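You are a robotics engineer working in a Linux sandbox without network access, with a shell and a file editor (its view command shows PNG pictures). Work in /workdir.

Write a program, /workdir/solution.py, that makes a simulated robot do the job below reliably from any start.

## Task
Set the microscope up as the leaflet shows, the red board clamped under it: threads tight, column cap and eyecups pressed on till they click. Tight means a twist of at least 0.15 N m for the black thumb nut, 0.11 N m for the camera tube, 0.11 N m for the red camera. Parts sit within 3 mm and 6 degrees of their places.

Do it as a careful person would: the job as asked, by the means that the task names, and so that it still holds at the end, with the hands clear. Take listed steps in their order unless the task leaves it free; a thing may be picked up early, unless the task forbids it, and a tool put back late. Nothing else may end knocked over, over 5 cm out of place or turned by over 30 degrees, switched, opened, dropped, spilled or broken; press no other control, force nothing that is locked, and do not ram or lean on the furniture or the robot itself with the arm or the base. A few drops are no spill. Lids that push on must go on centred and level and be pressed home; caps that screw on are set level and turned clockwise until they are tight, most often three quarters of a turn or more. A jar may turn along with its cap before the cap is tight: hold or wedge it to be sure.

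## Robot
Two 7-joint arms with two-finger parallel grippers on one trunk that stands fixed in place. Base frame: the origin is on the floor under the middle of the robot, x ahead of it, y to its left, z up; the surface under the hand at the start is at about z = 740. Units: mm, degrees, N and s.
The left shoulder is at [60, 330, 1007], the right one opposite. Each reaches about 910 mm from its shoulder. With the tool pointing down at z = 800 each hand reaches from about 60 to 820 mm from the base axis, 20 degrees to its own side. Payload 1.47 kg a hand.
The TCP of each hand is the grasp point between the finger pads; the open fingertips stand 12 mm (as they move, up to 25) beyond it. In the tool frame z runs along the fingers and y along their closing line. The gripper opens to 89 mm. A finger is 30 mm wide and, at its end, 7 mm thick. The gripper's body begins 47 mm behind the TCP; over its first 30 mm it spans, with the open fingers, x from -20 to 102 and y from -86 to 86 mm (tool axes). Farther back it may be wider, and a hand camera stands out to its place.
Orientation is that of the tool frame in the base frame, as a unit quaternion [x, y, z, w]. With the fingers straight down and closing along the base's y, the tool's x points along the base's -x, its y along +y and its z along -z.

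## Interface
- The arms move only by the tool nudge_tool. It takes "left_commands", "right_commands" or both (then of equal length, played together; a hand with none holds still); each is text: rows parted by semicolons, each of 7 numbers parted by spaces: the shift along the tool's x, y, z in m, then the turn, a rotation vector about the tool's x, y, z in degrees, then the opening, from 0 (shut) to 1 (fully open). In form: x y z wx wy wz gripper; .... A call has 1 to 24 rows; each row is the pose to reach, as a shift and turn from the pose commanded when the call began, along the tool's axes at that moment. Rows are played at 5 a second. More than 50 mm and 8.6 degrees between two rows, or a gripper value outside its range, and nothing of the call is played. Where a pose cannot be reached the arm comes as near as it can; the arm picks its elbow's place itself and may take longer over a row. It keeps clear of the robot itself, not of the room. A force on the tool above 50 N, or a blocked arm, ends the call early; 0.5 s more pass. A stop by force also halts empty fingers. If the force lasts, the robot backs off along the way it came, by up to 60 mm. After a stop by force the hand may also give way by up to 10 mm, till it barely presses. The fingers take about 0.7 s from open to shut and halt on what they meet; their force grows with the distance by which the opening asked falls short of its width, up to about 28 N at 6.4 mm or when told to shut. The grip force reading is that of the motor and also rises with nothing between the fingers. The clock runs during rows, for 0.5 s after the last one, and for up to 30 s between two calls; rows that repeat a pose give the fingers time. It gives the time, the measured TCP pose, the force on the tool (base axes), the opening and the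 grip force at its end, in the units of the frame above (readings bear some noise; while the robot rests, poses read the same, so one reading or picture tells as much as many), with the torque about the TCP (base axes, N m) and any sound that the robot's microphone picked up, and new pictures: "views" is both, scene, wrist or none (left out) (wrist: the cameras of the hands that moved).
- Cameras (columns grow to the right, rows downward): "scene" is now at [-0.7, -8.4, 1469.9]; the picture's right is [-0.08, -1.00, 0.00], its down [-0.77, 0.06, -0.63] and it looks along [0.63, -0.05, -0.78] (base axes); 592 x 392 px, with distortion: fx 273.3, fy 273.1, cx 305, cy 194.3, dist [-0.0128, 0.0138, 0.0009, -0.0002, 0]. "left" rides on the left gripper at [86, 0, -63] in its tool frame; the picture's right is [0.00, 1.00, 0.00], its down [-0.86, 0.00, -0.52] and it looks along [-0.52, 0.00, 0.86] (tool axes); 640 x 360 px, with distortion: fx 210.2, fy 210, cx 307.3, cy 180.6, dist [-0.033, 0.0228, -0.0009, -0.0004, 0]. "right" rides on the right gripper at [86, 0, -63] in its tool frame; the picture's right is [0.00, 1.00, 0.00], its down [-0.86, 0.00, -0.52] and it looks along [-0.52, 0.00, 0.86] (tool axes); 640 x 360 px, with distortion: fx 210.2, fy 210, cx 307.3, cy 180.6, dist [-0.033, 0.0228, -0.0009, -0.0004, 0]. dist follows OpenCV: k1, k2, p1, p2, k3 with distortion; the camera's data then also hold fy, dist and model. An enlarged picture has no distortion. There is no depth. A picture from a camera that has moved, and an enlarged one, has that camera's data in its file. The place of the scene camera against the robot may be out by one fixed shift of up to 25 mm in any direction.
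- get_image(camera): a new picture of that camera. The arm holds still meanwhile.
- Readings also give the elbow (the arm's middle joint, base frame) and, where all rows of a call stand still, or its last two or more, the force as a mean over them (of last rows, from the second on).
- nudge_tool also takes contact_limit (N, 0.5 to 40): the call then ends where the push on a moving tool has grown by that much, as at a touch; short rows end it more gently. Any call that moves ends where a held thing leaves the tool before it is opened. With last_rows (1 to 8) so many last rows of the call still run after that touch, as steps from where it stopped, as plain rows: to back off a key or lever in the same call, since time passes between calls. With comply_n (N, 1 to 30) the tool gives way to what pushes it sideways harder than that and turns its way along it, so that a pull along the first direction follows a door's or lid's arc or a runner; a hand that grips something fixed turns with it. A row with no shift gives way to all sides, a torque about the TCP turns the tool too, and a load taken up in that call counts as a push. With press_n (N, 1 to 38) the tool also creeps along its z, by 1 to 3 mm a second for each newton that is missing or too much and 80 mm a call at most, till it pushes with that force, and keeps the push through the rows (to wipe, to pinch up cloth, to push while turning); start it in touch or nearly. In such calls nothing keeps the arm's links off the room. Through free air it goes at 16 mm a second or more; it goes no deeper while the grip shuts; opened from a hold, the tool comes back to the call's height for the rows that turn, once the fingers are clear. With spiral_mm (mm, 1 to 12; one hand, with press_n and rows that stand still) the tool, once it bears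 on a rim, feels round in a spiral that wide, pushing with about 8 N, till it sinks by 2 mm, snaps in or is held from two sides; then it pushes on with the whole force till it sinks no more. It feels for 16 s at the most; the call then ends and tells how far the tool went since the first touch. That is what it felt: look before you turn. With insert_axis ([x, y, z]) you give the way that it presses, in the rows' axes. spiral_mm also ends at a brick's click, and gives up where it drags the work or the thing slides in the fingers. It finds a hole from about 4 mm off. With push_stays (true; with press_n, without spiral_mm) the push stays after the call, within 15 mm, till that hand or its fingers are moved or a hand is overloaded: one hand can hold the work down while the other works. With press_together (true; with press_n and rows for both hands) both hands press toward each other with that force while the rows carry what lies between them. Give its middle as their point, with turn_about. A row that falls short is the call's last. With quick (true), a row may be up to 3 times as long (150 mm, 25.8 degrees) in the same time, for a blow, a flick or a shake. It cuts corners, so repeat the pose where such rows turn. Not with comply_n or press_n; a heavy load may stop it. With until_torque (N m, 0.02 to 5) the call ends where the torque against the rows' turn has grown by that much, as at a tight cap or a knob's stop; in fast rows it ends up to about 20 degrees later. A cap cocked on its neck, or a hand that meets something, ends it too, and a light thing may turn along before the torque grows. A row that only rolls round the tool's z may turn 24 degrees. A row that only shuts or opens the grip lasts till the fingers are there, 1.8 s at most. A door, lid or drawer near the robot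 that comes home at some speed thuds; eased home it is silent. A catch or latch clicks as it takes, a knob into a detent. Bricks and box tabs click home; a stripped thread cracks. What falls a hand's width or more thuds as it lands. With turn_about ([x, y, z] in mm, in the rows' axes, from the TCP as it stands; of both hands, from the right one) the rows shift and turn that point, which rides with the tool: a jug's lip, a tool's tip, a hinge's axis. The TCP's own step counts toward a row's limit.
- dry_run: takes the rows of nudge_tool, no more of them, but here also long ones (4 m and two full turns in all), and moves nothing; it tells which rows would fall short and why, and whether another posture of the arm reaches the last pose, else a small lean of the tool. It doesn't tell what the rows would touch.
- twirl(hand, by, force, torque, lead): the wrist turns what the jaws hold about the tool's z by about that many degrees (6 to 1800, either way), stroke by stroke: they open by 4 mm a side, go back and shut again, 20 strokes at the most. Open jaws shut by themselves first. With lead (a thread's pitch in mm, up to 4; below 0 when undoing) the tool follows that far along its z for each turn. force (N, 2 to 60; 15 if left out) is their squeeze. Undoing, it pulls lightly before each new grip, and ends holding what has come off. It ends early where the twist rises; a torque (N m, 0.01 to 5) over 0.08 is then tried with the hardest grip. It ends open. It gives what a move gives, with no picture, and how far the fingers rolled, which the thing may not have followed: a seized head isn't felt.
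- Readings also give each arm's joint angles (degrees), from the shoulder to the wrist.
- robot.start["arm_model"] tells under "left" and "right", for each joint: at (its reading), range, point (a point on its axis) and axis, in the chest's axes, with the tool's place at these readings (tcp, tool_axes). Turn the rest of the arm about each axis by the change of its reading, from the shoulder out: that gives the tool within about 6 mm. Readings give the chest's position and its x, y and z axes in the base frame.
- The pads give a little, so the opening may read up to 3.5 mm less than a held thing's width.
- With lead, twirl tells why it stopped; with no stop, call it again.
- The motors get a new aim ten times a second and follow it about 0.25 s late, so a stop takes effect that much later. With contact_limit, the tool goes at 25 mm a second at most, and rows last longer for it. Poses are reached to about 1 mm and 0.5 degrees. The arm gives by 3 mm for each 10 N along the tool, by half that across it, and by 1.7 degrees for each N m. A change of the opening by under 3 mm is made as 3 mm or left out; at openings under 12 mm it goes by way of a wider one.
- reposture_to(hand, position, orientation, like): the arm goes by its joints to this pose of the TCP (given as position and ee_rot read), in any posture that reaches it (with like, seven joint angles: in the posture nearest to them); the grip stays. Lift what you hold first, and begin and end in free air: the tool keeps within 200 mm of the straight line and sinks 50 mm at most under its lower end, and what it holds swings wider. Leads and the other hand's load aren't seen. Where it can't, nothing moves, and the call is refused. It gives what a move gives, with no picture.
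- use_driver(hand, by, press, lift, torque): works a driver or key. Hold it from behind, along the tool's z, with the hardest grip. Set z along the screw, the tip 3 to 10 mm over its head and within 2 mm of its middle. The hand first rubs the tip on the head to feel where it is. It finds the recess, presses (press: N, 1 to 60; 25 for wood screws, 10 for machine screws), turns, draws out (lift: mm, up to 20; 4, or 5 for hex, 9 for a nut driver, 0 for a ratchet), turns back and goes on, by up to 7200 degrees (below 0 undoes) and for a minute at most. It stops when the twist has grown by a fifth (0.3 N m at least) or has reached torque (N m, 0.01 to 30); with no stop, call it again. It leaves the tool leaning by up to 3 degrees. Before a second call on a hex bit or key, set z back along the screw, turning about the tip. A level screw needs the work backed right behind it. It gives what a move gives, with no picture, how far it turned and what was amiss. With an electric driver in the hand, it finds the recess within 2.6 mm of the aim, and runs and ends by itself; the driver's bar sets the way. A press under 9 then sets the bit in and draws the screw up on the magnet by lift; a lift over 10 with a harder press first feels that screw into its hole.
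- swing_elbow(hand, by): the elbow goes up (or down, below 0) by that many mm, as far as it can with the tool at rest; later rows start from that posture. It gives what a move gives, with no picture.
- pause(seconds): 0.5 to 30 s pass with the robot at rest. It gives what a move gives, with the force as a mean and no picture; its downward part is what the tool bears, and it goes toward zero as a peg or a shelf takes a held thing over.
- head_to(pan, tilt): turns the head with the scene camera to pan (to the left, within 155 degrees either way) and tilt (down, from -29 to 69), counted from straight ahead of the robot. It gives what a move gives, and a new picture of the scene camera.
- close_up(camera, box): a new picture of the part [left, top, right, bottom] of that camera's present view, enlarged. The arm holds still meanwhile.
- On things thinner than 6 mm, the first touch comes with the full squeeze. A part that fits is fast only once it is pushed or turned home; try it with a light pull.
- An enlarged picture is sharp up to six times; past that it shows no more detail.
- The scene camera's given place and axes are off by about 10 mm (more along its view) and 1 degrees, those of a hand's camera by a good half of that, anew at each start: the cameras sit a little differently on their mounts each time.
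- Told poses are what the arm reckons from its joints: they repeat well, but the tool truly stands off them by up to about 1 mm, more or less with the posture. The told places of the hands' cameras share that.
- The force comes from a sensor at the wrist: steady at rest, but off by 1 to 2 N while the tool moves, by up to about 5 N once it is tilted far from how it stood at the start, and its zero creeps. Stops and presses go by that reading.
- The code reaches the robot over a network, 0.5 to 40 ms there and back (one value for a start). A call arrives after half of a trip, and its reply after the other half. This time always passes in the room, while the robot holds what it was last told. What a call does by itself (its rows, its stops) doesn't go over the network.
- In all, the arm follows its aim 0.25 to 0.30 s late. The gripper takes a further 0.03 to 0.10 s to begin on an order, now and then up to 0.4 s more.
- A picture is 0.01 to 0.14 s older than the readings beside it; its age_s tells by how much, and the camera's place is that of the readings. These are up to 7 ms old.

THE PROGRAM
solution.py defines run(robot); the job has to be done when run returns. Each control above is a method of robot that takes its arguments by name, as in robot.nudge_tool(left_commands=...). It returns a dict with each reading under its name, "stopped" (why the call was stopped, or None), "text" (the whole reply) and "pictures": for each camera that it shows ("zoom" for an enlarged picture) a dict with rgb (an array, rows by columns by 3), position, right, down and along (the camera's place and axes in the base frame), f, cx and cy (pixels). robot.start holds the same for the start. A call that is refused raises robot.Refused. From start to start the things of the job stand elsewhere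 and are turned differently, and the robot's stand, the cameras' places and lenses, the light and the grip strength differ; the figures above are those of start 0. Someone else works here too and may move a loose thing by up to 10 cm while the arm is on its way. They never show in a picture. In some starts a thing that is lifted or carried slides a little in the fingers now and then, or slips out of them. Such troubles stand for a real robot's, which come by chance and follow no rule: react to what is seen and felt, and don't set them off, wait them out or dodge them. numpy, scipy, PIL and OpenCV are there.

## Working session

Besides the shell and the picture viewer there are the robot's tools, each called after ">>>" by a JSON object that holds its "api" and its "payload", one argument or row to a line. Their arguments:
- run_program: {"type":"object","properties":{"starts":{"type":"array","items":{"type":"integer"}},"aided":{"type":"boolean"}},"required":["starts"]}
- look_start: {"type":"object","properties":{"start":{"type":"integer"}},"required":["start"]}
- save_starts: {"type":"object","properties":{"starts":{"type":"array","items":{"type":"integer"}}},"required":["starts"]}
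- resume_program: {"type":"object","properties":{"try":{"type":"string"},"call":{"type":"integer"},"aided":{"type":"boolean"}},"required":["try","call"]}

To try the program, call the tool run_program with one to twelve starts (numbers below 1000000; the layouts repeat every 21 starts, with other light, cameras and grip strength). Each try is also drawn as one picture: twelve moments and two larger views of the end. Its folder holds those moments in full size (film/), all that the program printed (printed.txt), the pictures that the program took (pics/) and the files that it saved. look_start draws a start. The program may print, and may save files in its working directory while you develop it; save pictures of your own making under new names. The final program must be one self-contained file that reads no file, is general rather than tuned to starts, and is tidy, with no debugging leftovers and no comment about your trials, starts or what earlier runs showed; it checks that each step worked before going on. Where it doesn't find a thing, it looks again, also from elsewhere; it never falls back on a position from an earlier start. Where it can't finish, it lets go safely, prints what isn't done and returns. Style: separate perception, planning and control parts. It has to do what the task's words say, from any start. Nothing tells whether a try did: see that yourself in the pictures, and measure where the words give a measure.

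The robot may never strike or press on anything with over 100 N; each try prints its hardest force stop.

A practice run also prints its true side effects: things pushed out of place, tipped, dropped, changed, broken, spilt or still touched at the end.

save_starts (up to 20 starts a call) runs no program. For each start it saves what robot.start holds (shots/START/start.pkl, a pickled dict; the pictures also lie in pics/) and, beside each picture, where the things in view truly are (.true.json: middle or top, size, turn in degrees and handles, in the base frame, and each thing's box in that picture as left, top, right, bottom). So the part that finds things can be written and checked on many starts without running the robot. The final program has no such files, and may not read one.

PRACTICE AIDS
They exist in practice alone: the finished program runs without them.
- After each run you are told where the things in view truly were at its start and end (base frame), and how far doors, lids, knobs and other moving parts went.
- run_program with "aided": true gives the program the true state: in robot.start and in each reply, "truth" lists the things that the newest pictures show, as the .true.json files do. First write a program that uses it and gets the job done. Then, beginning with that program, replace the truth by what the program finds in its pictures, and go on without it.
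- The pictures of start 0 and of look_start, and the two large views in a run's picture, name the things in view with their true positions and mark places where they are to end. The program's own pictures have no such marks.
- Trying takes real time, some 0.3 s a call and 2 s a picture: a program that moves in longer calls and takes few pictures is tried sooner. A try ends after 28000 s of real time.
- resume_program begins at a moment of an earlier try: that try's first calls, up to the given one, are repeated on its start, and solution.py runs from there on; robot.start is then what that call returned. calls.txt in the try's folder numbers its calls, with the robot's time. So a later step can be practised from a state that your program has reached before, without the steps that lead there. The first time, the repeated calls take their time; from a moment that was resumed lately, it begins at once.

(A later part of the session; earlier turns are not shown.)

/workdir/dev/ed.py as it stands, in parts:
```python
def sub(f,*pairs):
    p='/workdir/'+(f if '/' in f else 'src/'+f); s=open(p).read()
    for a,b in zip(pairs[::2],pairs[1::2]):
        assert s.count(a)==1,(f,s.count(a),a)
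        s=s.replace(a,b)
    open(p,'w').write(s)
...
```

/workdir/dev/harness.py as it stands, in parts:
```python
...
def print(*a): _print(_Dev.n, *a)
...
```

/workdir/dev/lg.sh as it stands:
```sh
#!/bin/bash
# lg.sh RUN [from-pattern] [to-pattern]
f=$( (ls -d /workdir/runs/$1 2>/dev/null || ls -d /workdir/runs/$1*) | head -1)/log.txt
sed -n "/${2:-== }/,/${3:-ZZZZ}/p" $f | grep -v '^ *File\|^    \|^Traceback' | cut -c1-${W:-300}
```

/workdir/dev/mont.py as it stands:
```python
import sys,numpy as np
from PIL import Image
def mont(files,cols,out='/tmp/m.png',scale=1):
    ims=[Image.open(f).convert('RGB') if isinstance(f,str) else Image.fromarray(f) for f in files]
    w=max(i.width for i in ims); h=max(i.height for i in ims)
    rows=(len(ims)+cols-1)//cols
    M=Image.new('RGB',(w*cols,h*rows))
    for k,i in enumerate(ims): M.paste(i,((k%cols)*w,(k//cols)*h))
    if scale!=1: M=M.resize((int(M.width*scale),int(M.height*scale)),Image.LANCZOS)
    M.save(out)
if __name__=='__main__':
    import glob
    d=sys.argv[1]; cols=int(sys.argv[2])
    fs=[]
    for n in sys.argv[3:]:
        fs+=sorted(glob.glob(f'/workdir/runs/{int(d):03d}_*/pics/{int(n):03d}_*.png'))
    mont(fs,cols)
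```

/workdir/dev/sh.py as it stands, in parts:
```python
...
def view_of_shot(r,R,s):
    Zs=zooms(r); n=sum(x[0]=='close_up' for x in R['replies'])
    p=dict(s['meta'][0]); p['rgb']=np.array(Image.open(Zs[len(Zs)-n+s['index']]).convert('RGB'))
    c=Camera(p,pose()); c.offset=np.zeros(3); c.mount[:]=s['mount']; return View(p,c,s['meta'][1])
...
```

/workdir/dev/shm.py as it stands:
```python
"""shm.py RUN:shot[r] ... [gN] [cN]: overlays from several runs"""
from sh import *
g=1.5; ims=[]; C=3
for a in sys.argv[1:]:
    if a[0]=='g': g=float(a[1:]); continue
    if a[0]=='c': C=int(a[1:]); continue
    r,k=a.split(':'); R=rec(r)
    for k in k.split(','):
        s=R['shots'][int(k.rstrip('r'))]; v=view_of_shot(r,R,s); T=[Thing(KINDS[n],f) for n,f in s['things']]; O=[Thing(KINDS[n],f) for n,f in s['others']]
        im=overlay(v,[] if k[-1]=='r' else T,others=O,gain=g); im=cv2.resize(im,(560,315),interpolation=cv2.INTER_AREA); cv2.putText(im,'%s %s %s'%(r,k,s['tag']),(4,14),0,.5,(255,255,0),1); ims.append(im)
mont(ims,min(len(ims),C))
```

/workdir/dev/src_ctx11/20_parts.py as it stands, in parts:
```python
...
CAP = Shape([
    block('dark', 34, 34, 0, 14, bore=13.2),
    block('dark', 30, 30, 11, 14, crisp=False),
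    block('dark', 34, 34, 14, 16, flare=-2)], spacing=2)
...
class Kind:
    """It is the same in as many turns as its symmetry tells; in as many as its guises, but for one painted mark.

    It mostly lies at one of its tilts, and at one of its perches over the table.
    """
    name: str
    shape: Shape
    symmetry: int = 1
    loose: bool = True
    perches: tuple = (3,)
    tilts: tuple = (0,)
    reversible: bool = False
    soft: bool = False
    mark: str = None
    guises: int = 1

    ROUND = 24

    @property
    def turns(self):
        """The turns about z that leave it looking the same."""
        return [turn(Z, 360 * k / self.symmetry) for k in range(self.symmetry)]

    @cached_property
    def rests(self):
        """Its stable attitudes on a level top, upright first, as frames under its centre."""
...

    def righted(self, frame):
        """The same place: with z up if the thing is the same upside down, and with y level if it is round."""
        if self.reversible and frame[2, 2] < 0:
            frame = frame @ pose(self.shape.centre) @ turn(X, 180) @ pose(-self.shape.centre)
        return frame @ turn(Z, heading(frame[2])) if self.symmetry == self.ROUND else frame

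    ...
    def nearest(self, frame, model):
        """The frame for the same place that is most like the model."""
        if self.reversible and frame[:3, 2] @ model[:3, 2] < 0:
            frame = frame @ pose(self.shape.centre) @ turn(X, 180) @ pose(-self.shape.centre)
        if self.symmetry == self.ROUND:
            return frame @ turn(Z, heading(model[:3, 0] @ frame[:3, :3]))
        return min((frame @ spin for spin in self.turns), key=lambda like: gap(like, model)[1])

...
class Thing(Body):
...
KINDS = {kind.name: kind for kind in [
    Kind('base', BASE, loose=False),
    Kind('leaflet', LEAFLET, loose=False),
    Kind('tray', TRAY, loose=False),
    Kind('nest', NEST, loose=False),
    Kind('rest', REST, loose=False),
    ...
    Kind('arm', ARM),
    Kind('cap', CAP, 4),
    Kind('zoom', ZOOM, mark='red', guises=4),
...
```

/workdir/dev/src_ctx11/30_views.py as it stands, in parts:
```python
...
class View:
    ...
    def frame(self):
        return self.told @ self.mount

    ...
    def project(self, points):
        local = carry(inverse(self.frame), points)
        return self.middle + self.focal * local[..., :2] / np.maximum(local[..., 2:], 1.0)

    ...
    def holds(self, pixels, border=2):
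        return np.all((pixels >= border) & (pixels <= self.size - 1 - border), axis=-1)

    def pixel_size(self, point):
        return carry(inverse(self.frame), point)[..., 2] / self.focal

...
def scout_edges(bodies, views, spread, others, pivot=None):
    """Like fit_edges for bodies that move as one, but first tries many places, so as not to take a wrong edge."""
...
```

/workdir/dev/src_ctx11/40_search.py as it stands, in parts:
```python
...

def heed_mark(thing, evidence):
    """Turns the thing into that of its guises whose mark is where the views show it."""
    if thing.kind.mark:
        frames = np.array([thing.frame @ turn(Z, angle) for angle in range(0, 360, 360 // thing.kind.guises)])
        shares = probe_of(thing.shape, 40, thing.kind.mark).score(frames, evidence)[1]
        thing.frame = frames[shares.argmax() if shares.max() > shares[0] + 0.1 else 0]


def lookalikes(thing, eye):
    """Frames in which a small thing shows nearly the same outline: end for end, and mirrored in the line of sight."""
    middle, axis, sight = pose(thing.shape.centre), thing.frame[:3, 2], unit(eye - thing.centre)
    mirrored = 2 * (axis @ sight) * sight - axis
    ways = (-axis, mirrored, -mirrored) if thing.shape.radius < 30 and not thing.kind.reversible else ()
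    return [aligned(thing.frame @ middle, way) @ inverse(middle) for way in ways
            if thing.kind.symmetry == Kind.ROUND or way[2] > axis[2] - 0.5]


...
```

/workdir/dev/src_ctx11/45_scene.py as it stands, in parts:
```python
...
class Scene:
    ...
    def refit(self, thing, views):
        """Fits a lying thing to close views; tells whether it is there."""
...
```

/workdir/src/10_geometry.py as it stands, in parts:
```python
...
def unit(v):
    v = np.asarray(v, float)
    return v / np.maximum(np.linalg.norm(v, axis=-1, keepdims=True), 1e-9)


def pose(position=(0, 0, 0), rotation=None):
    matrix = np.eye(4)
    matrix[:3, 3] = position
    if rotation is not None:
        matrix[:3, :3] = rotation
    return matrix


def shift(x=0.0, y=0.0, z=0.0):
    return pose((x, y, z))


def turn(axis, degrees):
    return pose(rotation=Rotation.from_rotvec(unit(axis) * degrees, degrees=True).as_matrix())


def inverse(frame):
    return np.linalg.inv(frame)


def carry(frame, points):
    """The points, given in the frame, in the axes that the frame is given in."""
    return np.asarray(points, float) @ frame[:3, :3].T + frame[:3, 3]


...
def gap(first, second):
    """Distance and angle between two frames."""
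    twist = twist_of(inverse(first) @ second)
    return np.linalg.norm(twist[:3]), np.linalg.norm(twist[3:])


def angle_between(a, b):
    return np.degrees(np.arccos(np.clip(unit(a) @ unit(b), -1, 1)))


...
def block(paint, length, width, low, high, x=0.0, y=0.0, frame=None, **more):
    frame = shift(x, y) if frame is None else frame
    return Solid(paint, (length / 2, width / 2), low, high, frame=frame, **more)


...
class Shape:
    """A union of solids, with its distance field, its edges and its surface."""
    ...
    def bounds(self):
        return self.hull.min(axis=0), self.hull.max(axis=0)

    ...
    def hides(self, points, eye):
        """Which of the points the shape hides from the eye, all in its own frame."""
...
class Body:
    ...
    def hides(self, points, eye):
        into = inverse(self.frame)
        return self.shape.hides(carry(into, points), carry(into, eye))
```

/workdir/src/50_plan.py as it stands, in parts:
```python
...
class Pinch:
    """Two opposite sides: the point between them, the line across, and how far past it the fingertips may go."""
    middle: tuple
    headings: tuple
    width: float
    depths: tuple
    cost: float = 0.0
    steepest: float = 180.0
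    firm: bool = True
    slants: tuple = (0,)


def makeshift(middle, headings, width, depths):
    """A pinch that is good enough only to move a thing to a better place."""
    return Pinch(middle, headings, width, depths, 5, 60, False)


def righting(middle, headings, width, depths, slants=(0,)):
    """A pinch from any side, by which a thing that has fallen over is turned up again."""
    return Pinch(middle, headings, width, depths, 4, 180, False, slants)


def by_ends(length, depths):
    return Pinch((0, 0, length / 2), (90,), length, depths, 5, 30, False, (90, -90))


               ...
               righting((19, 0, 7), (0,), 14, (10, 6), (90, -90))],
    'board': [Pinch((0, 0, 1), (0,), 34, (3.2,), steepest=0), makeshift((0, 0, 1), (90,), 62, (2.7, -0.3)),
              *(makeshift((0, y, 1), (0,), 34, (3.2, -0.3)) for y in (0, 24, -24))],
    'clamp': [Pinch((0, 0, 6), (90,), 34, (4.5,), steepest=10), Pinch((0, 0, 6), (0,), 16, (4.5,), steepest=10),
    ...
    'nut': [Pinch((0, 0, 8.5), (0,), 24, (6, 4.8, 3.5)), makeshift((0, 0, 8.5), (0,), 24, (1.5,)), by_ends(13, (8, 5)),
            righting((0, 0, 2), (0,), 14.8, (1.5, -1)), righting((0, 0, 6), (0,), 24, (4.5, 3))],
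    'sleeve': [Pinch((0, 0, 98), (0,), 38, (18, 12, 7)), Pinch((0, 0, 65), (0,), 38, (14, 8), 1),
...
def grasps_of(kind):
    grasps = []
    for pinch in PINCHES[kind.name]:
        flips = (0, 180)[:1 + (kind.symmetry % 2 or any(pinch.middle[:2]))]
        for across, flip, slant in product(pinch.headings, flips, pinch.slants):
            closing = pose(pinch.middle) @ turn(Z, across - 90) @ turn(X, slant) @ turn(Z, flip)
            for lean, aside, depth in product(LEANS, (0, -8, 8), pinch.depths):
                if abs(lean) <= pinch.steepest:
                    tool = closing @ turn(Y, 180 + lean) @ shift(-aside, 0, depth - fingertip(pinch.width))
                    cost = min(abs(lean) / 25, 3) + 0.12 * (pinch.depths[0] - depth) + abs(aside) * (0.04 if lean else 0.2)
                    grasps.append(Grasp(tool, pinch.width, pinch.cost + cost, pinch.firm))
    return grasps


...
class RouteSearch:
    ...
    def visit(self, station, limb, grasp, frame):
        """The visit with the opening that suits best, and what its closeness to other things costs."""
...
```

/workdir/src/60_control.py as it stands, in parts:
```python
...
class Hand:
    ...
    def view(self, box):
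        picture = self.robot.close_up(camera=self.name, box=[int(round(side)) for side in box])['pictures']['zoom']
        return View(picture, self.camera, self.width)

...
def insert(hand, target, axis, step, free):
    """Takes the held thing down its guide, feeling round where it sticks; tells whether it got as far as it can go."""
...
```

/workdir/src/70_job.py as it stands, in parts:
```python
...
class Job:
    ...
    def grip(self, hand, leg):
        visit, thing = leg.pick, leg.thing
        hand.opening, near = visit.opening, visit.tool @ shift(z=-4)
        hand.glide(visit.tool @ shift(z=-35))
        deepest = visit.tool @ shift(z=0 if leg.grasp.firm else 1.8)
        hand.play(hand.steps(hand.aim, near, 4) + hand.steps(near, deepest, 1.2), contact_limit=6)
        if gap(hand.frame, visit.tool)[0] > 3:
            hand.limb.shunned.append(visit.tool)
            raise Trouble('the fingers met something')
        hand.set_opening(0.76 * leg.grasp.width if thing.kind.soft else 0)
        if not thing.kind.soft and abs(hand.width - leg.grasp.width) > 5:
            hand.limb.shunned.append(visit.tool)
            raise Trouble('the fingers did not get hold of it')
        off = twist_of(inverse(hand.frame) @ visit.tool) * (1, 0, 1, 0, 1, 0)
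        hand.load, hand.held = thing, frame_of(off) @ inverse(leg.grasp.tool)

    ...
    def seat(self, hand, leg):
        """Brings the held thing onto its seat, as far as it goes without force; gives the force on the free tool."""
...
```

View /tmp/m.png

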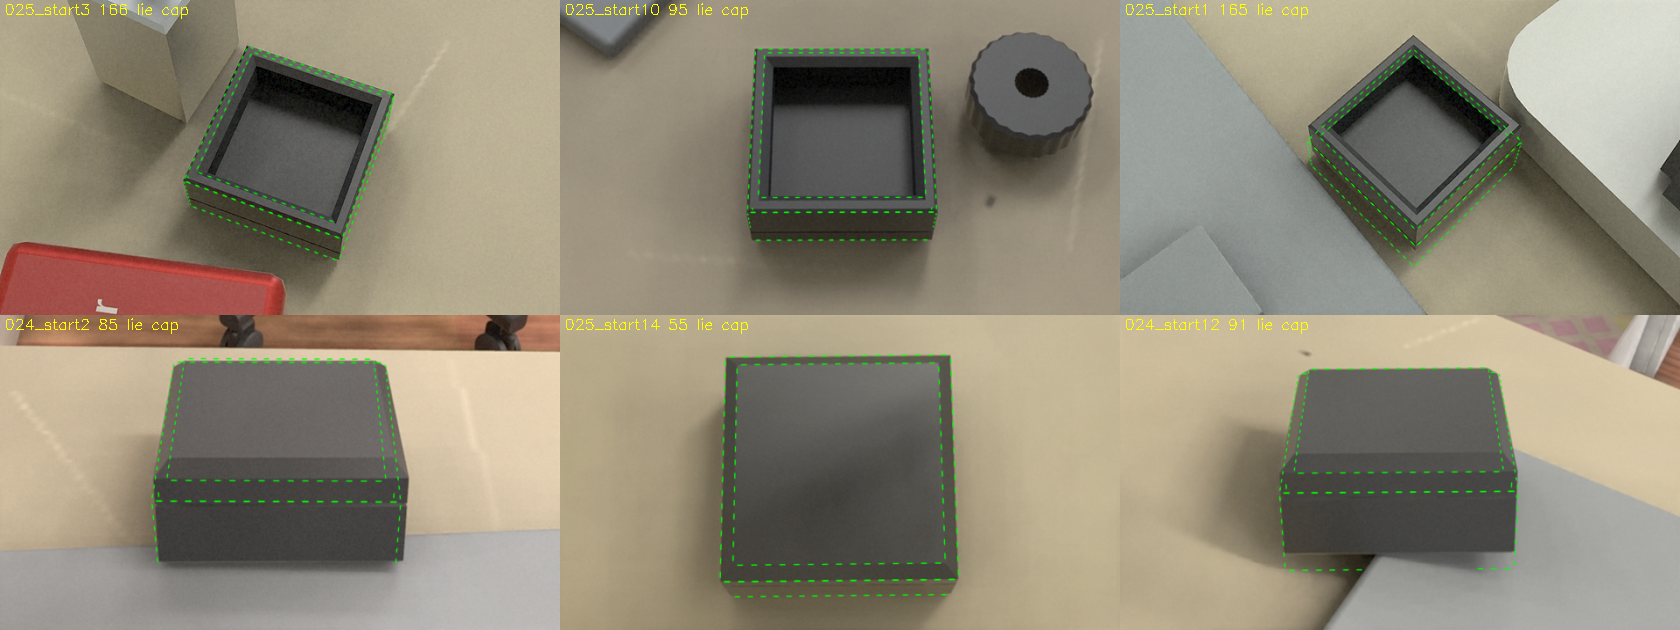

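```bash
cd /workdir/dev; export OMP_NUM_THREADS=1 OPENBLAS_NUM_THREADS=1; cat lib.py | head -30; cat > /tmp/a3.py <<'E'
import sys; sys.path.insert(0,'/workdir/dev'); from sh import *
def cap(seam):
    if seam is None: return CAP
    return Shape([block('dark', 34, 34, 0, seam, bore=13.2), block('dark', 34, 34, seam, 14), block('dark', 34, 34, 14, 16, flare=-2)], spacing=2)
shots=[]
for d in sorted(glob.glob('/workdir/runs/02[4]_start*')):
    r=d.split('/')[-1]; R=rec(r)
    for k,s in enumerate(R['shots']):
        if s['tag']=='lie cap' and s['things'][0][1][2,2]>0.85: shots.append((r,k,s,view_of_shot(r,R,s)))
for seam in (None,9.5,10,10.5,11):
    K=Kind('cap',cap(seam),4); q=[]
    for r,k,s,v in shots:
        T=Thing(K,s['things'][0][1]); O=[Thing(KINDS[n],f) for n,f in s['others']]
        q.append(scout_edges([T],[v],np.array((2.5,2.5,1.5,4,4,3)),O))
        if (r,k) in (('024_start2',85),('024_start12',91)): print('  ',r,k,np.round(T.centre,1),round(angle_between(T.frame[:3,2],Z),1),round(q[-1],2))
    print(seam,np.mean(q).round(3))
E
python3 /tmp/a3.py
```

```text
import glob,sys,pickle,time,json
sys.path.insert(0,'/workdir/dev')
def load_src(ns,upto='99'):
    for f in sorted(glob.glob('/workdir/src/*.py')):
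        if f.split('/')[-1][:2]<=upto: exec(compile(open(f).read(),f,'exec'),ns)
load_src(globals())
from mont import mont
np.set_printoptions(precision=2,suppress=True,linewidth=170)
def log(n): return pickle.load(open(glob.glob('/workdir/runs/%03d_*/log.pkl'%n)[0],'rb'))
def overlay(view,bodies,k=1,crop=None,others=(),flip=True,gain=1.0):
    im=cv2.resize((255*(view.rgb/255.)**(1/gain)).astype(np.uint8),None,fx=k,fy=k,interpolation=cv2.INTER_CUBIC); al=[]
    for b in bodies:
        i,l,t,_,_=visible_edges(b,view,[o for o in list(bodies)+list(others) if o is not b])
        if not len(l): continue
        P=carry(b.frame,l); uv=view.project(P); al.append(uv)
        d=t@b.frame[:3,:3].T*b.shape.spacing*.2
        for a,c in zip(view.project(P-d),view.project(P+d)):
            cv2.line(im,tuple(np.round(((a+.5)*k-.5)*16).astype(int).tolist()),tuple(np.round(((c+.5)*k-.5)*16).astype(int).tolist()),(0,255,0),1,cv2.LINE_AA,4)
    if crop and al:
        uv=np.vstack(al); c=(uv.min(0)+uv.max(0))/2*k; h=max((uv.max(0)-uv.min(0)).max()*k/2*1.12,20)
        s=crop/2/h; im=cv2.warpAffine(im,np.array([[s,0,crop/2-s*c[0]],[0,s,crop/2-s*c[1]]]),(crop,crop),flags=cv2.INTER_AREA if s<1 else cv2.INTER_LINEAR)
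    return im[::-1,::-1].copy() if flip else im
   024_start12 91 [ 489.  -428.6  752.8] 14.8 0.69
   024_start2 85 [ 438.6 -293.6  751.7] 5.3 0.48
None 0.655
   024_start12 91 [ 489.1 -428.6  752.8] 14.8 0.6
   024_start2 85 [ 437.4 -293.5  752. ] 12.2 0.61
9.5 0.631
   024_start12 91 [ 489.1 -428.6  752.8] 14.8 0.6
   024_start2 85 [ 437.5 -293.5  752. ] 12.2 0.61
10 0.628
   024_start12 91 [ 489.1 -428.6  752.8] 14.9 0.58
   024_start2 85 [ 438.7 -293.6  751.8] 5.3 0.41
10.5 0.619
   024_start12 91 [ 489.1 -428.6  752.8] 14.8 0.58
   024_start2 85 [ 437.5 -293.5  752. ] 12.2 0.56
11 0.629
```

```bash
cd /workdir/dev; export OMP_NUM_THREADS=1 OPENBLAS_NUM_THREADS=1; cat > /tmp/a4.py <<'E'
import sys; sys.path.insert(0,'/workdir/dev'); from sh import *
for d in sorted(glob.glob('/workdir/runs/024_start*')):
    r=d.split('/')[-1]; R=rec(r); T=R['start']['truth']; T=T['things'] if isinstance(T,dict) else T
    for t in T:
        if 'cap' in t['name'] and t.get('tilt',0)>1: print(r,t['centre'],t.get('tilt'),t.get('yaw'),[(k,np.round(Thing(KINDS['cap'],s['things'][0][1]).centre,1).tolist(),round(angle_between(s['things'][0][1][:3,2],Z))) for k,s in enumerate(R['shots']) if s['tag']=='lie cap'])
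E
python3 /tmp/a4.py;  W=200 ./lg.sh 024_start12 "== cap" "== zoom" | head -40; sed -n 135,232p ../src/30_views.py
```

```text
024_start10 [472.0, -188.0, 752.0] 13 -147.0 [(114, [472.6, -186.7, 752.6], 13), (115, [472.1, -186.4, 752.6], 13), (116, [472.6, -187.5, 752.5], 13)]
024_start12 [489.0, -428.0, 753.0] 15 -66.0 [(89, [488.9, -427.5, 752.6], 14), (90, [489.4, -428.4, 752.3], 14), (91, [490.3, -427.9, 752.4], 14)]
024_start13 [507.0, -429.0, 752.0] 11 72.0 []
024_start16 [436.0, -454.0, 752.0] 13 -84.0 [(114, [433.8, -454.1, 748.0], 0), (115, [436.2, -453.8, 749.5], 5)]
024_start2 [438.0, -294.0, 752.0] 13 0.0 [(84, [436.8, -294.1, 749.6], 5), (85, [436.4, -293.8, 749.8], 5)]
== cap  call 511  real 1771s
 plan 3.0s cap None
 plan 2.8s cap None
 plan 2.5s cap None
 plan 3.4s cap None
  #512 t1011 nudge r24 p(477.7 -435.4 875.1) F(0.6 -0.6 0.6) T(0.07 0.07 0.00) w88.7 g0  
  #513 t1012 nudge r2 p(491.6 -431.6 859.7) F(0.4 0.3 0.7) T(-0.06 0.03 0.00) w88.7 g0  
 refit cap True (488.9 -427.5 752.6) tilt 14.1 d (-2.8 3.8 3.0) a164.8 q(0.56 0.56 0.44 0.51 0.40 0.77 0.45 0.28 0.77) shot 89
  #515 t1018 nudge r24 p(314.4 -476.1 1045.0) F(0.6 0.1 0.3) T(-0.01 0.08 0.00) w88.7 g0  
  #516 t1019 nudge r2 p(300.2 -479.7 1059.6) F(-0.1 0.0 0.6) T(-0.01 -0.03 0.00) w88.7 g0  
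  #517 t1020 repos r1 p(300.1 -479.8 1059.5) F(0.2 -0.1 0.7) T(0.00 0.02 0.01) w88.7 g0  
 plan 2.2s cap right w34 g27/1.8 (488,-425,744 l29 r141 o48)>(698,61,944 l28 r36 o41)
  #518 t1025 nudge r18 p(560.1 -434.5 897.7) F(0.5 -0.2 0.1) T(0.02 0.05 -0.01) w88.7 g0  
 refit cap True (489.4 -428.4 752.3) tilt 14.1 d (0.5 -0.9 -0.2) a4.2 q(0.70 0.29 0.70) shot 90
  #520 t1028 nudge r3 p(530.3 -430.9 829.5) F(0.5 -0.4 0.6) T(0.05 0.01 -0.04) w49.0 g0  
 refit cap True (490.3 -427.9 752.4) tilt 13.9 d (0.9 0.4 0.1) a1.3 q(0.55 0.63 0.55 0.54 0.56 0.55 0.63 0.63 0.49) shot 91
  #522 t1029 nudge r1 p(514.0 -431.0 805.0) F(0.4 -0.1 0.8) T(0.01 -0.02 0.00) w49.0 g0  
  #523 t1032 nudge r12 p(495.7 -431.8 775.1) F(0.7 -0.5 0.2) T(0.05 0.06 -0.03) w49.0 g0 {'contact_limit': 6} 
  #524 t1033 nudge r1 p(495.8 -431.9 775.2) F(0.6 -0.4 0.4) T(0.03 0.04 -0.02) w34.0 g28  
  #525 t1036 nudge r8 p(495.5 -431.6 814.9) F(0.3 -0.2 0.5) T(0.01 -0.02 -0.01) w34.0 g28 {'contact_limit': 18} 
  #526 t1041 nudge r24 p(576.4 -163.2 1012.4) F(0.2 0.2 0.2) T(-0.04 0.02 0.01) w34.0 g28  
  #527 t1045 nudge r15 p(694.1 62.8 1010.7) F(0.3 0.7 0.3) T(-0.10 0.06 -0.03) w34.0 g28  
 held True (0.3 -0.0 1.0 -0.0 -2.2 0.1) q(0.56) shot 92
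 stand True base (601.8 60.3 739.9 -0.0 0.0 0.1) q(0.50) shot 94
  #530 t1046 nudge r2 p(696.2 60.1 993.5) F(0.5 0.3 0.5) T(-0.05 0.08 -0.01) w34.0 g29  
  #531 t1050 nudge r14 p(696.4 60.2 978.8) F(0.6 0.2 2.1) T(-0.05 -0.01 -0.04) w34.0 g28 {'contact_limit': 5} stopped in row 14 (right hand): TOUCH
 lower left 1.2
 insert True (0.9 -0.3 1.2)
  #532 t1052 nudge r5 p(696.2 60.2 977.7) F(2.3 0.3 6.5) T(-0.01 -0.08 -0.03) w34.0 g27 {'press_n': 8} 
  #533 t1053 nudge r3 p(696.3 60.2 977.7) F(2.5 0.9 4.6) T(-0.05 -0.08 -0.04) w34.0 g28  
  #534 t1054 nudge r3 p(696.3 60.1 978.2) F(2.7 0.9 4.0) T(-0.04 -0.04 -0.04) w34.0 g28  
  #535 t1055 nudge r3 p(696.4 60.4 978.6) F(0.9 -0.3 4.3) T(-0.01 0.04 0.00) w34.0 g28  
  #536 t1056 nudge r1 p(696.1 60.5 976.3) F(0.5 0.2 0.6) T(-0.03 0.08 0.00) w41.1 g0  
  #537 t1058 nudge r5 p(669.5 60.4 1030.6) F(0.6 0.2 0.4) T(-0.04 0.08 -0.01) w41.1 g0  
  #538 t1060 nudge r4 p(699.6 60.0 1019.7) F(0.7 0.3 0.9) T(-0.06 0.13 0.01) w13.9 g0  
  #539 t1060 nudge r2 p(699.3 60.8 1003.1) F(0.4 -0.4 0.3) T(0.03 0.07 0.05) w13.9 g0  
  #540 t1064 nudge r13 p(699.7 60.0 991.7) F(0.3 0.3 1.8) T(-0.06 0.09 0.00) w13.9 g0 {'contact_limit': 5} stopped in row 13 (right hand): TOUCH
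 lower left 2.4
  #541 t1065 nudge r3 p(700.2 60.2 991.7) F(-0.4 -0.1 3.6) T(-0.07 0.13 -0.01) w14.3 g0  
  #542 t1066 nudge r3 p(700.7 60.5 991.5) F(-1.2 -0.9 7.1) T(-0.09 0.13 0.00) w14.3 g0  
    def misfit(self, tolerance):
        """Offset (pixels) of the likeliest step from each edge point as it now projects, and its weight."""
        went = np.einsum('ij,ij->i', self.view.project(carry(self.body.frame, self.local)) - self.pixels, self.normals)
        offsets = self.offsets - went[:, None]
        weights = self.trust * np.exp(-0.5 * (offsets / max(tolerance / self.scale, 0.7)) ** 2)
        best = weights.argmax(axis=1)[:, None]
        return np.take_along_axis(offsets, best, 1)[:, 0], np.take_along_axis(weights, best, 1)[:, 0]

    def agreement(self, went, tolerance):
        """How many edge points would lie on steps, for each row of distances (pixels) that they might go."""
        misses = (self.offsets - went[..., None]).astype(np.float32) / np.float32(max(tolerance / self.scale, 0.7))
        return (self.trust * np.exp(-0.5 * misses ** 2)).max(axis=2).sum(axis=1)

    def leverage(self, frame):
        """Pixels that each edge point moves for a unit twist of the body about the frame."""
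        camera = self.view.frame
        points = carry(self.body.frame, self.local)
        seen = carry(inverse(camera), points)
        lean = -np.einsum('ij,ij->i', self.normals, seen[:, :2]) / seen[:, 2]
        pull = np.c_[self.normals, lean] * self.view.focal / seen[:, 2:] @ camera[:3, :3].T @ frame[:3, :3]
        return np.c_[pull, np.radians(np.cross(carry(inverse(frame), points), pull))]


COARSE_TO_FINE = ((6.0, 2.5), (3.0, 1.2), (1.6, 0.6), (1.0, 0.3))


class Unknown:
    """A frame that a fit may change: it is expected to stay within a spread (mm, degrees) about a pivot."""

    def __init__(self, spread, pivot):
        self.weight, self.pivot, self.went = 1 / np.square(spread), pivot, np.zeros(6)


class FreeBody(Unknown):
    def __init__(self, bodies, spread, pivot=None):
        super().__init__(spread, pose(bodies[0].centre) if pivot is None else pivot)
        self.bodies = bodies

    def leverage(self, match):
        return match.leverage(self.pivot) * (match.body in self.bodies)

    def move(self, twist):
        for body in self.bodies:
            body.frame = self.pivot @ frame_of(twist) @ inverse(self.pivot) @ body.frame
        self.pivot = moved(self.pivot, self.pivot[:3, :3] @ twist[:3])


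class FreeMount(Unknown):
    def __init__(self, mount):
        super().__init__((5, 5, 5, 0.4, 0.4, 0.4), mount)
        self.went = twist_of(mount)

    def leverage(self, match):
        return -match.leverage(match.view.frame) * (match.view.mount is self.pivot)

    def move(self, twist):
        self.pivot[:] = self.pivot @ frame_of(twist)


def edge_matches(sightings, reach, others):
    shown = list({body: None for body, _ in sightings}) + list(others)
    matches = [EdgeMatch(body, view, reach, [other for other in shown if other is not body]) for body, view in sightings]
    return [match for match in matches if len(match.local)]


def fit_edges(sightings, unknowns, others=(), stages=COARSE_TO_FINE):
    """Changes the unknowns till the edges of each (body, view) lie on colour steps; gives the share that do."""
    weight = np.concatenate([unknown.weight for unknown in unknowns])
    support = []
    for reach, tolerance in stages:
        matches = edge_matches(sightings, reach, others)
        for _ in range(3):
            normal, support = np.diag(weight), []
            pull = -weight * np.concatenate([unknown.went for unknown in unknowns])
            for match in matches:
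                offsets, trust = match.misfit(tolerance)
                leverage = np.hstack([unknown.leverage(match) for unknown in unknowns])
                weighted = leverage.T * trust / (4 * max(tolerance / match.scale, 1) ** 2)
                normal, pull = normal + weighted @ leverage, pull + weighted @ offsets
                support += list(trust)
            for unknown, twist in zip(unknowns, np.linalg.solve(normal, pull).reshape(-1, 6)):
                unknown.move(twist)
                unknown.went += twist
    return np.sum(support) / max(len(support), 20)


def scout_edges(bodies, views, spread, others, pivot=None):
    """Like fit_edges for bodies that move as one, but first tries many places, so as not to take a wrong edge."""
    sightings, free = list(product(bodies, views)), FreeBody(bodies, spread, pivot)
    matches, chance = edge_matches(sightings, 3 * max(spread[:3]), others), np.random.default_rng(0)
    best = np.zeros((1, 6))
    for share, tolerance, count in ((1, 1.0, 700), (0.35, 0.7, 14), (0.15, 0.5, 10), (0.07, 0.35, 6)):
        tries = np.r_[best, best.repeat(count, axis=0) + chance.normal(size=(len(best) * count, 6)) * share * spread]
        score = sum(match.agreement(tries @ free.leverage(match).T, tolerance) for match in matches)
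        best = tries[np.argsort(-(score + 1) * (1 - 0.01 * np.square(tries) @ free.weight))[:30]]
    free.move(best[0])
    free.went += best[0]
    return fit_edges(sightings, [free], others, COARSE_TO_FINE[2:] + COARSE_TO_FINE[3:])
```

```bash
cd /workdir/dev; export OMP_NUM_THREADS=1 OPENBLAS_NUM_THREADS=1; cp -r ../src src_ctx13; cat > /tmp/e1.py <<'E'
from ed import *
sub('20_parts.py', """    block('dark', 34, 34, 0, 14, bore=13.2),
    block('dark', 30, 30, 11, 14, crisp=False),""", """    block('dark', 34, 34, 0, 9.8, bore=13.2),
    block('dark', 34, 34, 9.8, 14),""",
"""    It mostly lies at one of its tilts, and at one of its perches over the table.
""", """    It mostly lies at one of its tilts, and at one of its perches over the table. A lid has a plain top this wide.
""",
"""    guises: int = 1

""", """    guises: int = 1
    lid: float = 0.0

""",
"""    def righted(self, frame):
        \"\"\"The same place: with z up if the thing is the same upside down, and with y level if it is round.\"\"\"
        if self.reversible and frame[2, 2] < 0:
            frame = frame @ pose(self.shape.centre) @ turn(X, 180) @ pose(-self.shape.centre)
""", """    def reversed(self, frame):
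        return frame @ pose(self.shape.centre) @ turn(X, 180) @ pose(-self.shape.centre)

    def righted(self, frame):
        \"\"\"The same place: with z up if the thing is the same upside down, and with y level if it is round.\"\"\"
        if self.reversible and frame[2, 2] < 0:
            frame = self.reversed(frame)
""",
"""        if self.reversible and frame[:3, 2] @ model[:3, 2] < 0:
            frame = frame @ pose(self.shape.centre) @ turn(X, 180) @ pose(-self.shape.centre)
""", """        if self.reversible and frame[:3, 2] @ model[:3, 2] < 0:
            frame = self.reversed(frame)
""",
"Kind('cap', CAP, 4),", "Kind('cap', CAP, 4, lid=27),")
sub('40_search.py', """def lookalikes(thing, eye):""", """def heed_hollow(thing, view, others):
    \"\"\"Turns a lid over so that its plain top faces the view if that side is evenly lit, and else its hollow.\"\"\"
    kind, facing = thing.kind, thing.frame[:3, 2] @ unit(view.eye - thing.centre)
    if not kind.lid or abs(facing) < 0.4:
        return
    top = thing.frame if facing > 0 else kind.reversed(thing.frame)
    grid = np.array(list(product(*[np.linspace(-kind.lid / 2, kind.lid / 2, 50)] * 2, [kind.shape.bounds[1][2]])))
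    points = carry(top, grid)
    pixels = view.project(points)
    seen = view.holds(pixels) & ~np.any([other.hides(points, view.eye) for other in (*others, *view.cover)], axis=0)
    if seen.mean() > 0.7:
        grey = cv2.GaussianBlur(view.rgb.mean(axis=2), (0, 0), 0.3 / view.pixel_size(thing.centre))
        shades = np.log(grey[tuple(pixels[seen].astype(int).T[::-1])] + 3)
        uneven = shades - grid[seen] @ np.linalg.lstsq(grid[seen], shades, rcond=None)[0]
        thing.frame = kind.reversed(top) if np.ptp(np.percentile(uneven, (8, 92))) > 0.4 else top


def lookalikes(thing, eye):""")
sub('45_scene.py', """        heed_mark(thing, evidence)
        scout_edges([thing], views[-1:]""", """        heed_mark(thing, evidence)
        heed_hollow(thing, views[-1], others)
        scout_edges([thing], views[-1:]""")
sub('50_plan.py', """    'board': [Pinch((0, 0, 1), (0,), 34, (3.2,), steepest=0), makeshift((0, 0, 1), (90,), 62, (2.7, -0.3)),
""", """    'board': [Pinch((0, 0, 1), (0,), 34, (3.2,), steepest=0), Pinch((0, 0, 1), (0,), 34, (-0.3,), 4, 0, grope=2.8),
              makeshift((0, 0, 1), (90,), 62, (2.7, -0.3)),
""",
"""    \"\"\"Two opposite sides: the point between them, the line across, and how far past it the fingertips may go.\"\"\"
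""", """    \"\"\"Two opposite sides: the point between them, the line across, and how far past it the fingertips may go.

    They grope on beyond that if nothing stops them. Only a firm pinch is good for bringing a thing to its seat.
    \"\"\"
""",
"""    slants: tuple = (0,)

""", """    slants: tuple = (0,)
    grope: float = 0.0

""",
"return Pinch(middle, headings, width, depths, 5, 60, False)", "return Pinch(middle, headings, width, depths, 5, 60, False, grope=1.8)",
"return Pinch(middle, headings, width, depths, 4, 180, False, slants)", "return Pinch(middle, headings, width, depths, 4, 180, False, slants, 1.8)",
"depths, 5, 30, False, (90, -90))", "depths, 5, 30, False, (90, -90), 1.8)",
"righting((0, 0, 2), (0,), 14.8, (1.5, -1)), righting((0, 0, 6), (0,), 24, (4.5, 3))],", "righting((0, 0, 6), (0,), 24, (4.5, 3))],",
"""    cost: float
    firm: bool

""", """    cost: float
    firm: bool
    grope: float

""",
"pinch.cost + cost, pinch.firm))", "pinch.cost + cost, pinch.firm, pinch.grope))")
sub('70_job.py', "deepest = visit.tool @ shift(z=0 if leg.grasp.firm else 1.8)", "deepest = visit.tool @ shift(z=leg.grasp.grope)",
"if gap(hand.frame, visit.tool)[0] > 3:", "if carry(inverse(visit.tool), hand.frame[:3, 3])[2] < -3:")
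E
PYTHONPATH=. python3 /tmp/e1.py; cat p5.py; cat > /tmp/a5.py <<'E'
import sys; sys.path.insert(0,'/workdir/dev'); from sh import *
for d in sorted(glob.glob('/workdir/runs/02[45]_start*')):
    r=d.split('/')[-1]; R=rec(r); line=[]
    for k,s in enumerate(R['shots']):
        if s['tag']=='lie cap':
            f,n=s['prior']; sc=Scene(); sc.outline=np.array(list(R['states'].values())[0]['outline']) if R['states'] else np.array([[398,-750,740],[1000,-750,740],[1000,750,740],[398,750,740.]])
            T=Thing(KINDS['cap'],f if n==1 else last); sc.things=[Thing(KINDS[n_],f_) for n_,f_ in s['others']]+[T]
            vs=[view_of_shot(r,R,R['shots'][j]) for j in range(k-n+1,k+1) if R['shots'][j]['tag']=='lie cap']
            for v in vs: v.camera.table_colour=s['colour']
            if n>1: sc.sighted.add(T)
            ok=sc.refit(T,vs); last=T.frame; old=Thing(KINDS['cap'],s['things'][0][1])
            line.append('%d:%s%.0f>%.0f d%.1f'%(k,'' if ok else 'X',angle_between(old.frame[:3,2],Z),angle_between(T.frame[:3,2],Z),np.linalg.norm(T.centre-old.centre)))
    print(r,' | '.join(line))
E
python3 /tmp/a5.py
```

```text
"""p5.py RUN N [kinds]: can a thing dropped at random in each of its rests be brought to its seat?"""
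from p4 import *
r=sys.argv[1]; N=int(sys.argv[2]); only=sys.argv[3:]; rng=np.random.default_rng(1)
for st in STEPS:
    if st.name.startswith('right') or only and st.kind not in only: continue
    k=KINDS[st.kind]
    for rest in k.rests:
        out=[]; t0=time.time()
        for n in range(N):
            sc,P,_=world(r,'holder')
            for e in STEPS[:STEPS.index(st)]:
                t=P.things_for(e)[0]; t.frame=sc.placed[e.parent].frame@e.seat; sc.placed[e.name]=t
            th=P.things_for(st)[0]; sc.things=[t for t in sc.things if t is th or t.kind is not k or t in sc.placed.values()]
            while True:
                th.frame=shift(rng.uniform(440,780),rng.uniform(-400,400),TABLE)@turn(Z,rng.uniform(0,360))@rest
                if clearance(shape_balls(k.shape,th.frame)[None],sc.others(th),30)[0]>8: break
            at=th.centre[:2].round().astype(int); res='LOOP'; leans=[]
            for j in range(7):
                l=P.next_leg(st) or P.dare() or P.next_leg(st)
                if not l: res='NO@%d(%d,%d)'%(j,*at); break
                l.thing.frame=l.put.rest; leans.append(l.lean)
                if l.put.station.step: res='%d/l%d'%(j+1,max(leans)); break
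            out.append(res)
        print(k.name,'tilt %.0f'%angle_between(rest[:3,2],Z),'up',rest[2,:3].round(1),' '.join(out),'%.0fs'%(time.time()-t0),flush=True)
024_start0 92:0>0 d0.0 | 93:0>0 d0.1 | 124:0>0 d0.1 | 125:0>0 d0.0 | 126:0>0 d0.1
024_start1 140:0>0 d0.0 | 141:0>0 d0.0 | 176:0>0 d0.0 | 177:0>0 d0.1
024_start10 114:13>13 d0.0 | 115:13>12 d0.2 | 116:13>13 d0.3
024_start12 89:14>0 d4.7 | 90:14>15 d1.1 | 91:14>15 d1.0
024_start13 
024_start14 89:0>0 d0.0 | 90:0>0 d0.1
024_start15 
024_start16 114:0>13 d4.6 | 115:5>13 d2.3
024_start2 84:5>12 d2.0 | 85:5>12 d2.0
024_start4 114:0>0 d0.1 | 115:0>0 d0.1
024_start5 94:0>0 d0.1 | 95:0>0 d0.1
024_start8 164:0>0 d0.1 | 165:0>0 d0.0
025_start0 271:0>0 d0.0 | 272:0>0 d0.1 | 297:0>0 d0.1
025_start1 139:0>0 d0.0 | 140:0>0 d0.1 | 165:0>178 d2.6
025_start10 69:22>22 d0.1 | 70:18>23 d1.6 | 95:0>180 d1.0
025_start11 12:0>0 d0.1 | 13:0>0 d0.1 | 34:8>163 d2.0 | 256:12>167 d0.8
025_start12 62:15>17 d8.5 | 63:15>20 d8.8 | 88:0>0 d0.1
025_start14 54:0>6 d1.3 | 55:0>0 d0.0 | 80:86>86 d0.1 | 81:86>86 d0.0 | 82:86>86 d0.0 | 84:0>0 d0.1
025_start3 45:0>0 d0.0 | 46:0>151 d7.8 | 71:0>180 d0.3 | 140:0>180 d0.2 | 141:0>180 d0.1 | 166:0>180 d0.8
025_start6 237:0>0 d0.1 | 238:0>0 d0.0 | 263:0>180 d0.6 | 315:0>180 d0.6 | 316:0>180 d0.7 | 361:86>98 d6.3 | 362:X86>86 d0.0 | 387:0>180 d2.0
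025_start7 12:0>0 d0.3 | 13:0>0 d0.1 | 34:3>180 d1.2 | 162:180>180 d0.0 | 183:94>85 d18.2 | 208:X18>51 d36.6 | 233:0>180 d1.0
025_start9 34:10>10 d0.1 | 35:10>0 d2.7 | 60:0>0 d0.1 | 92:0>4 d7.3 | 93:0>3 d7.5 | 94:0>7 d7.6 | 115:0>0 d0.0
```

```bash
cd /workdir/dev; export OMP_NUM_THREADS=1 OPENBLAS_NUM_THREADS=1; grep -n "refit cap" ../runs/025_start{9,12}/log.txt | cut -c1-220; python3 shm.py 025_start3:46 025_start12:62,63 025_start9:92,94,35 g3 c3
```

```text
../runs/025_start9/log.txt:47: refit cap True (449.1 -109.3 751.7) tilt 9.6 d (0.2 -0.4 0.6) a2.5 q(0.80 0.49 0.48 0.80) shot 34
../runs/025_start9/log.txt:49: refit cap True (448.9 -107.6 751.6) tilt 9.7 d (-0.2 1.7 -0.0) a0.2 q(0.41 0.38 0.39 0.38 0.35 0.40 0.30 0.39 0.71) shot 35
../runs/025_start9/log.txt:83: refit cap True (752.6 -595.7 748.0) tilt 0.0 d (1.0 1.5 -0.0) a0.3 q(0.77 0.59 0.77) shot 60
../runs/025_start9/log.txt:163: refit cap True (753.0 -595.3 748.0) tilt 0.0 d (2.0 0.5 -6.0) a0.2 q(0.69 0.58 0.74) shot 92
../runs/025_start9/log.txt:165: refit cap True (751.8 -595.2 748.0) tilt 0.0 d (-1.2 0.1 -0.0) a0.0 q(0.59 0.68) shot 93
../runs/025_start9/log.txt:167: refit cap True (751.6 -596.3 748.0) tilt 0.0 d (-0.2 -1.1 0.0) a0.0 q(0.38 0.58 0.35 0.36 0.37 0.28 0.29 0.40 0.71) shot 94
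../runs/025_start9/log.txt:206: refit cap True (850.6 -430.8 748.0) tilt 0.0 d (-1.4 3.9 0.0) a0.5 q(0.69 0.68 0.69) shot 115
../runs/025_start12/log.txt:95: refit cap True (489.2 -428.7 752.9) tilt 14.6 d (-0.7 -0.0 0.5) a1.8 q(0.52 0.44 0.51 0.45 0.48 0.42 0.39 0.34 0.50) shot 62
../runs/025_start12/log.txt:97: refit cap True (489.2 -428.7 753.2) tilt 14.9 d (-0.0 0.1 0.3) a0.8 q(0.42 0.35 0.46 0.43 0.44 0.44 0.44 0.30 0.58) shot 63
../runs/025_start12/log.txt:137: refit cap True (676.4 -330.7 748.0) tilt 0.0 d (-0.5 0.8 -0.0) a0.1 q(0.63 0.31 0.53) shot 88
```

View /tmp/m.png

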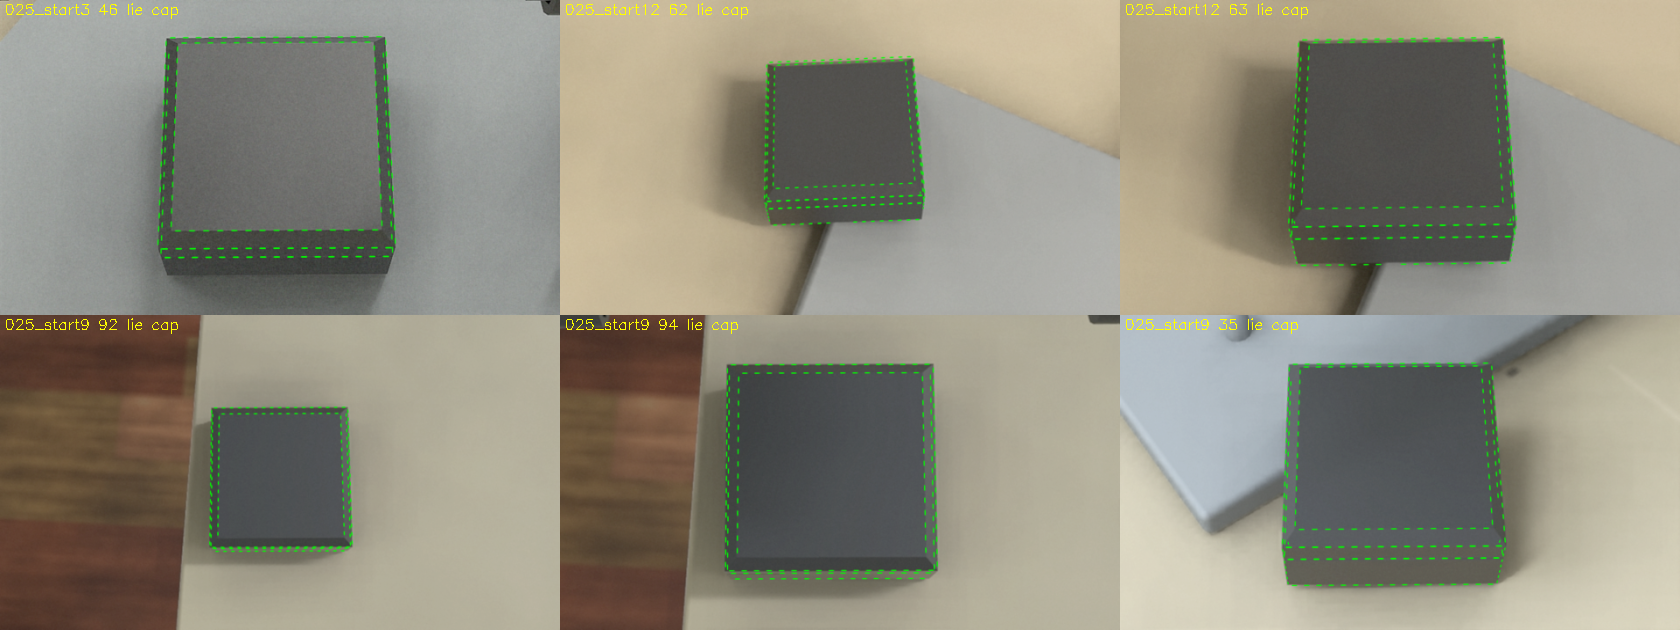

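```bash
cd /workdir/dev; export OMP_NUM_THREADS=1 OPENBLAS_NUM_THREADS=1; cat > /tmp/a5.py <<'E'
import sys; sys.path.insert(0,'/workdir/dev'); from sh import *
M=dict(old=[block('dark', 34, 34, 0, 14, bore=13.2), block('dark', 30, 30, 11, 14, crisp=False), block('dark', 34, 34, 14, 16, flare=-2)],
 one=[block('dark', 34, 34, 0, 9.8, bore=13.2), block('dark', 34, 34, 9.8, 14, crisp=False), block('dark', 34, 34, 14, 16, flare=-2)],
 up=[block('dark', 34, 34, 0, 14, bore=13.2), block('dark', 34, 34, 9.8, 14), block('dark', 34, 34, 14, 16, flare=-2)])
for name in sys.argv[1:]:
  K=KINDS['cap']=Kind('cap',Shape(M[name],spacing=2),4,lid=27); line=[]
  for d in sorted(glob.glob('/workdir/runs/02[345]_start*')):
    r=d.split('/')[-1]
    try: R=rec(r)
    except Exception: continue
    for k,s in enumerate(R['shots']):
        if s['tag']=='lie cap':
            f,n=s['prior']; sc=Scene(); sc.outline=np.array(list(R['states'].values())[0]['outline']) if R['states'] else np.array([[398,-750,740],[1000,-750,740],[1000,750,740],[398,750,740.]])
            T=Thing(KINDS['cap'],f if n==1 else last); sc.things=[Thing(KINDS[n_],f_) for n_,f_ in s['others']]+[T]
            vs=[view_of_shot(r,R,R['shots'][j]) for j in range(k-n+1,k+1) if R['shots'][j]['tag']=='lie cap']
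            for v in vs: v.camera.table_colour=s['colour']
            if n>1: sc.sighted.add(T)
            ok=sc.refit(T,vs); last=T.frame; old=Thing(KINDS['cap'],s['things'][0][1])
            a,b,dd=angle_between(old.frame[:3,2],Z),angle_between(T.frame[:3,2],Z),np.linalg.norm(T.centre-old.centre)
            if (abs(a-b)>3 and abs(a+b-180)>3 or dd>1.8) and abs(a-90)>20: line.append('%s.%d:%s%.0f>%.0f d%.1f'%(r.replace('start','')[1:],k,'' if ok else 'X',a,b,dd))
  print(name,' | '.join(line))
E
python3 /tmp/a5.py old up > /tmp/o1 & python3 /tmp/a5.py one > /tmp/o2; wait; cat /tmp/o1 /tmp/o2
```

```text
old 25_1.165:0>180 d2.6 | 25_10.69:22>8 d3.6 | 25_10.70:18>13 d4.1 | 25_6.387:0>180 d2.2 | 25_7.208:X18>51 d36.6
up 24_12.89:14>8 d1.7 | 24_16.114:0>5 d2.3 | 24_2.84:5>12 d2.0 | 24_2.85:5>12 d2.2 | 25_1.165:0>174 d3.3 | 25_10.69:22>8 d5.1 | 25_10.70:18>12 d3.9 | 25_6.387:0>180 d2.2 | 25_7.208:X18>51 d36.6
one 24_0.124:0>0 d6.0 | 24_0.125:0>0 d6.0 | 24_0.126:0>0 d6.1 | 24_1.177:0>5 d15.2 | 24_12.89:14>0 d4.7 | 24_16.114:0>0 d6.4 | 24_16.115:5>180 d4.6 | 24_2.84:5>154 d5.3 | 24_2.85:5>0 d4.7 | 24_5.95:0>180 d11.5 | 24_8.165:0>0 d6.1 | 25_1.139:0>0 d6.4 | 25_1.140:0>0 d6.4 | 25_1.165:0>180 d2.6 | 25_10.69:22>24 d2.4 | 25_10.70:18>0 d1.5 | 25_10.95:0>180 d7.7 | 25_12.63:15>19 d8.7 | 25_6.387:0>180 d2.0 | 25_7.34:3>173 d2.5 | 25_7.208:X18>51 d36.6 | 25_9.92:0>0 d6.0 | 25_9.93:0>0 d6.0 | 25_9.94:0>0 d6.0 | 25_9.115:0>7 d8.0
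```

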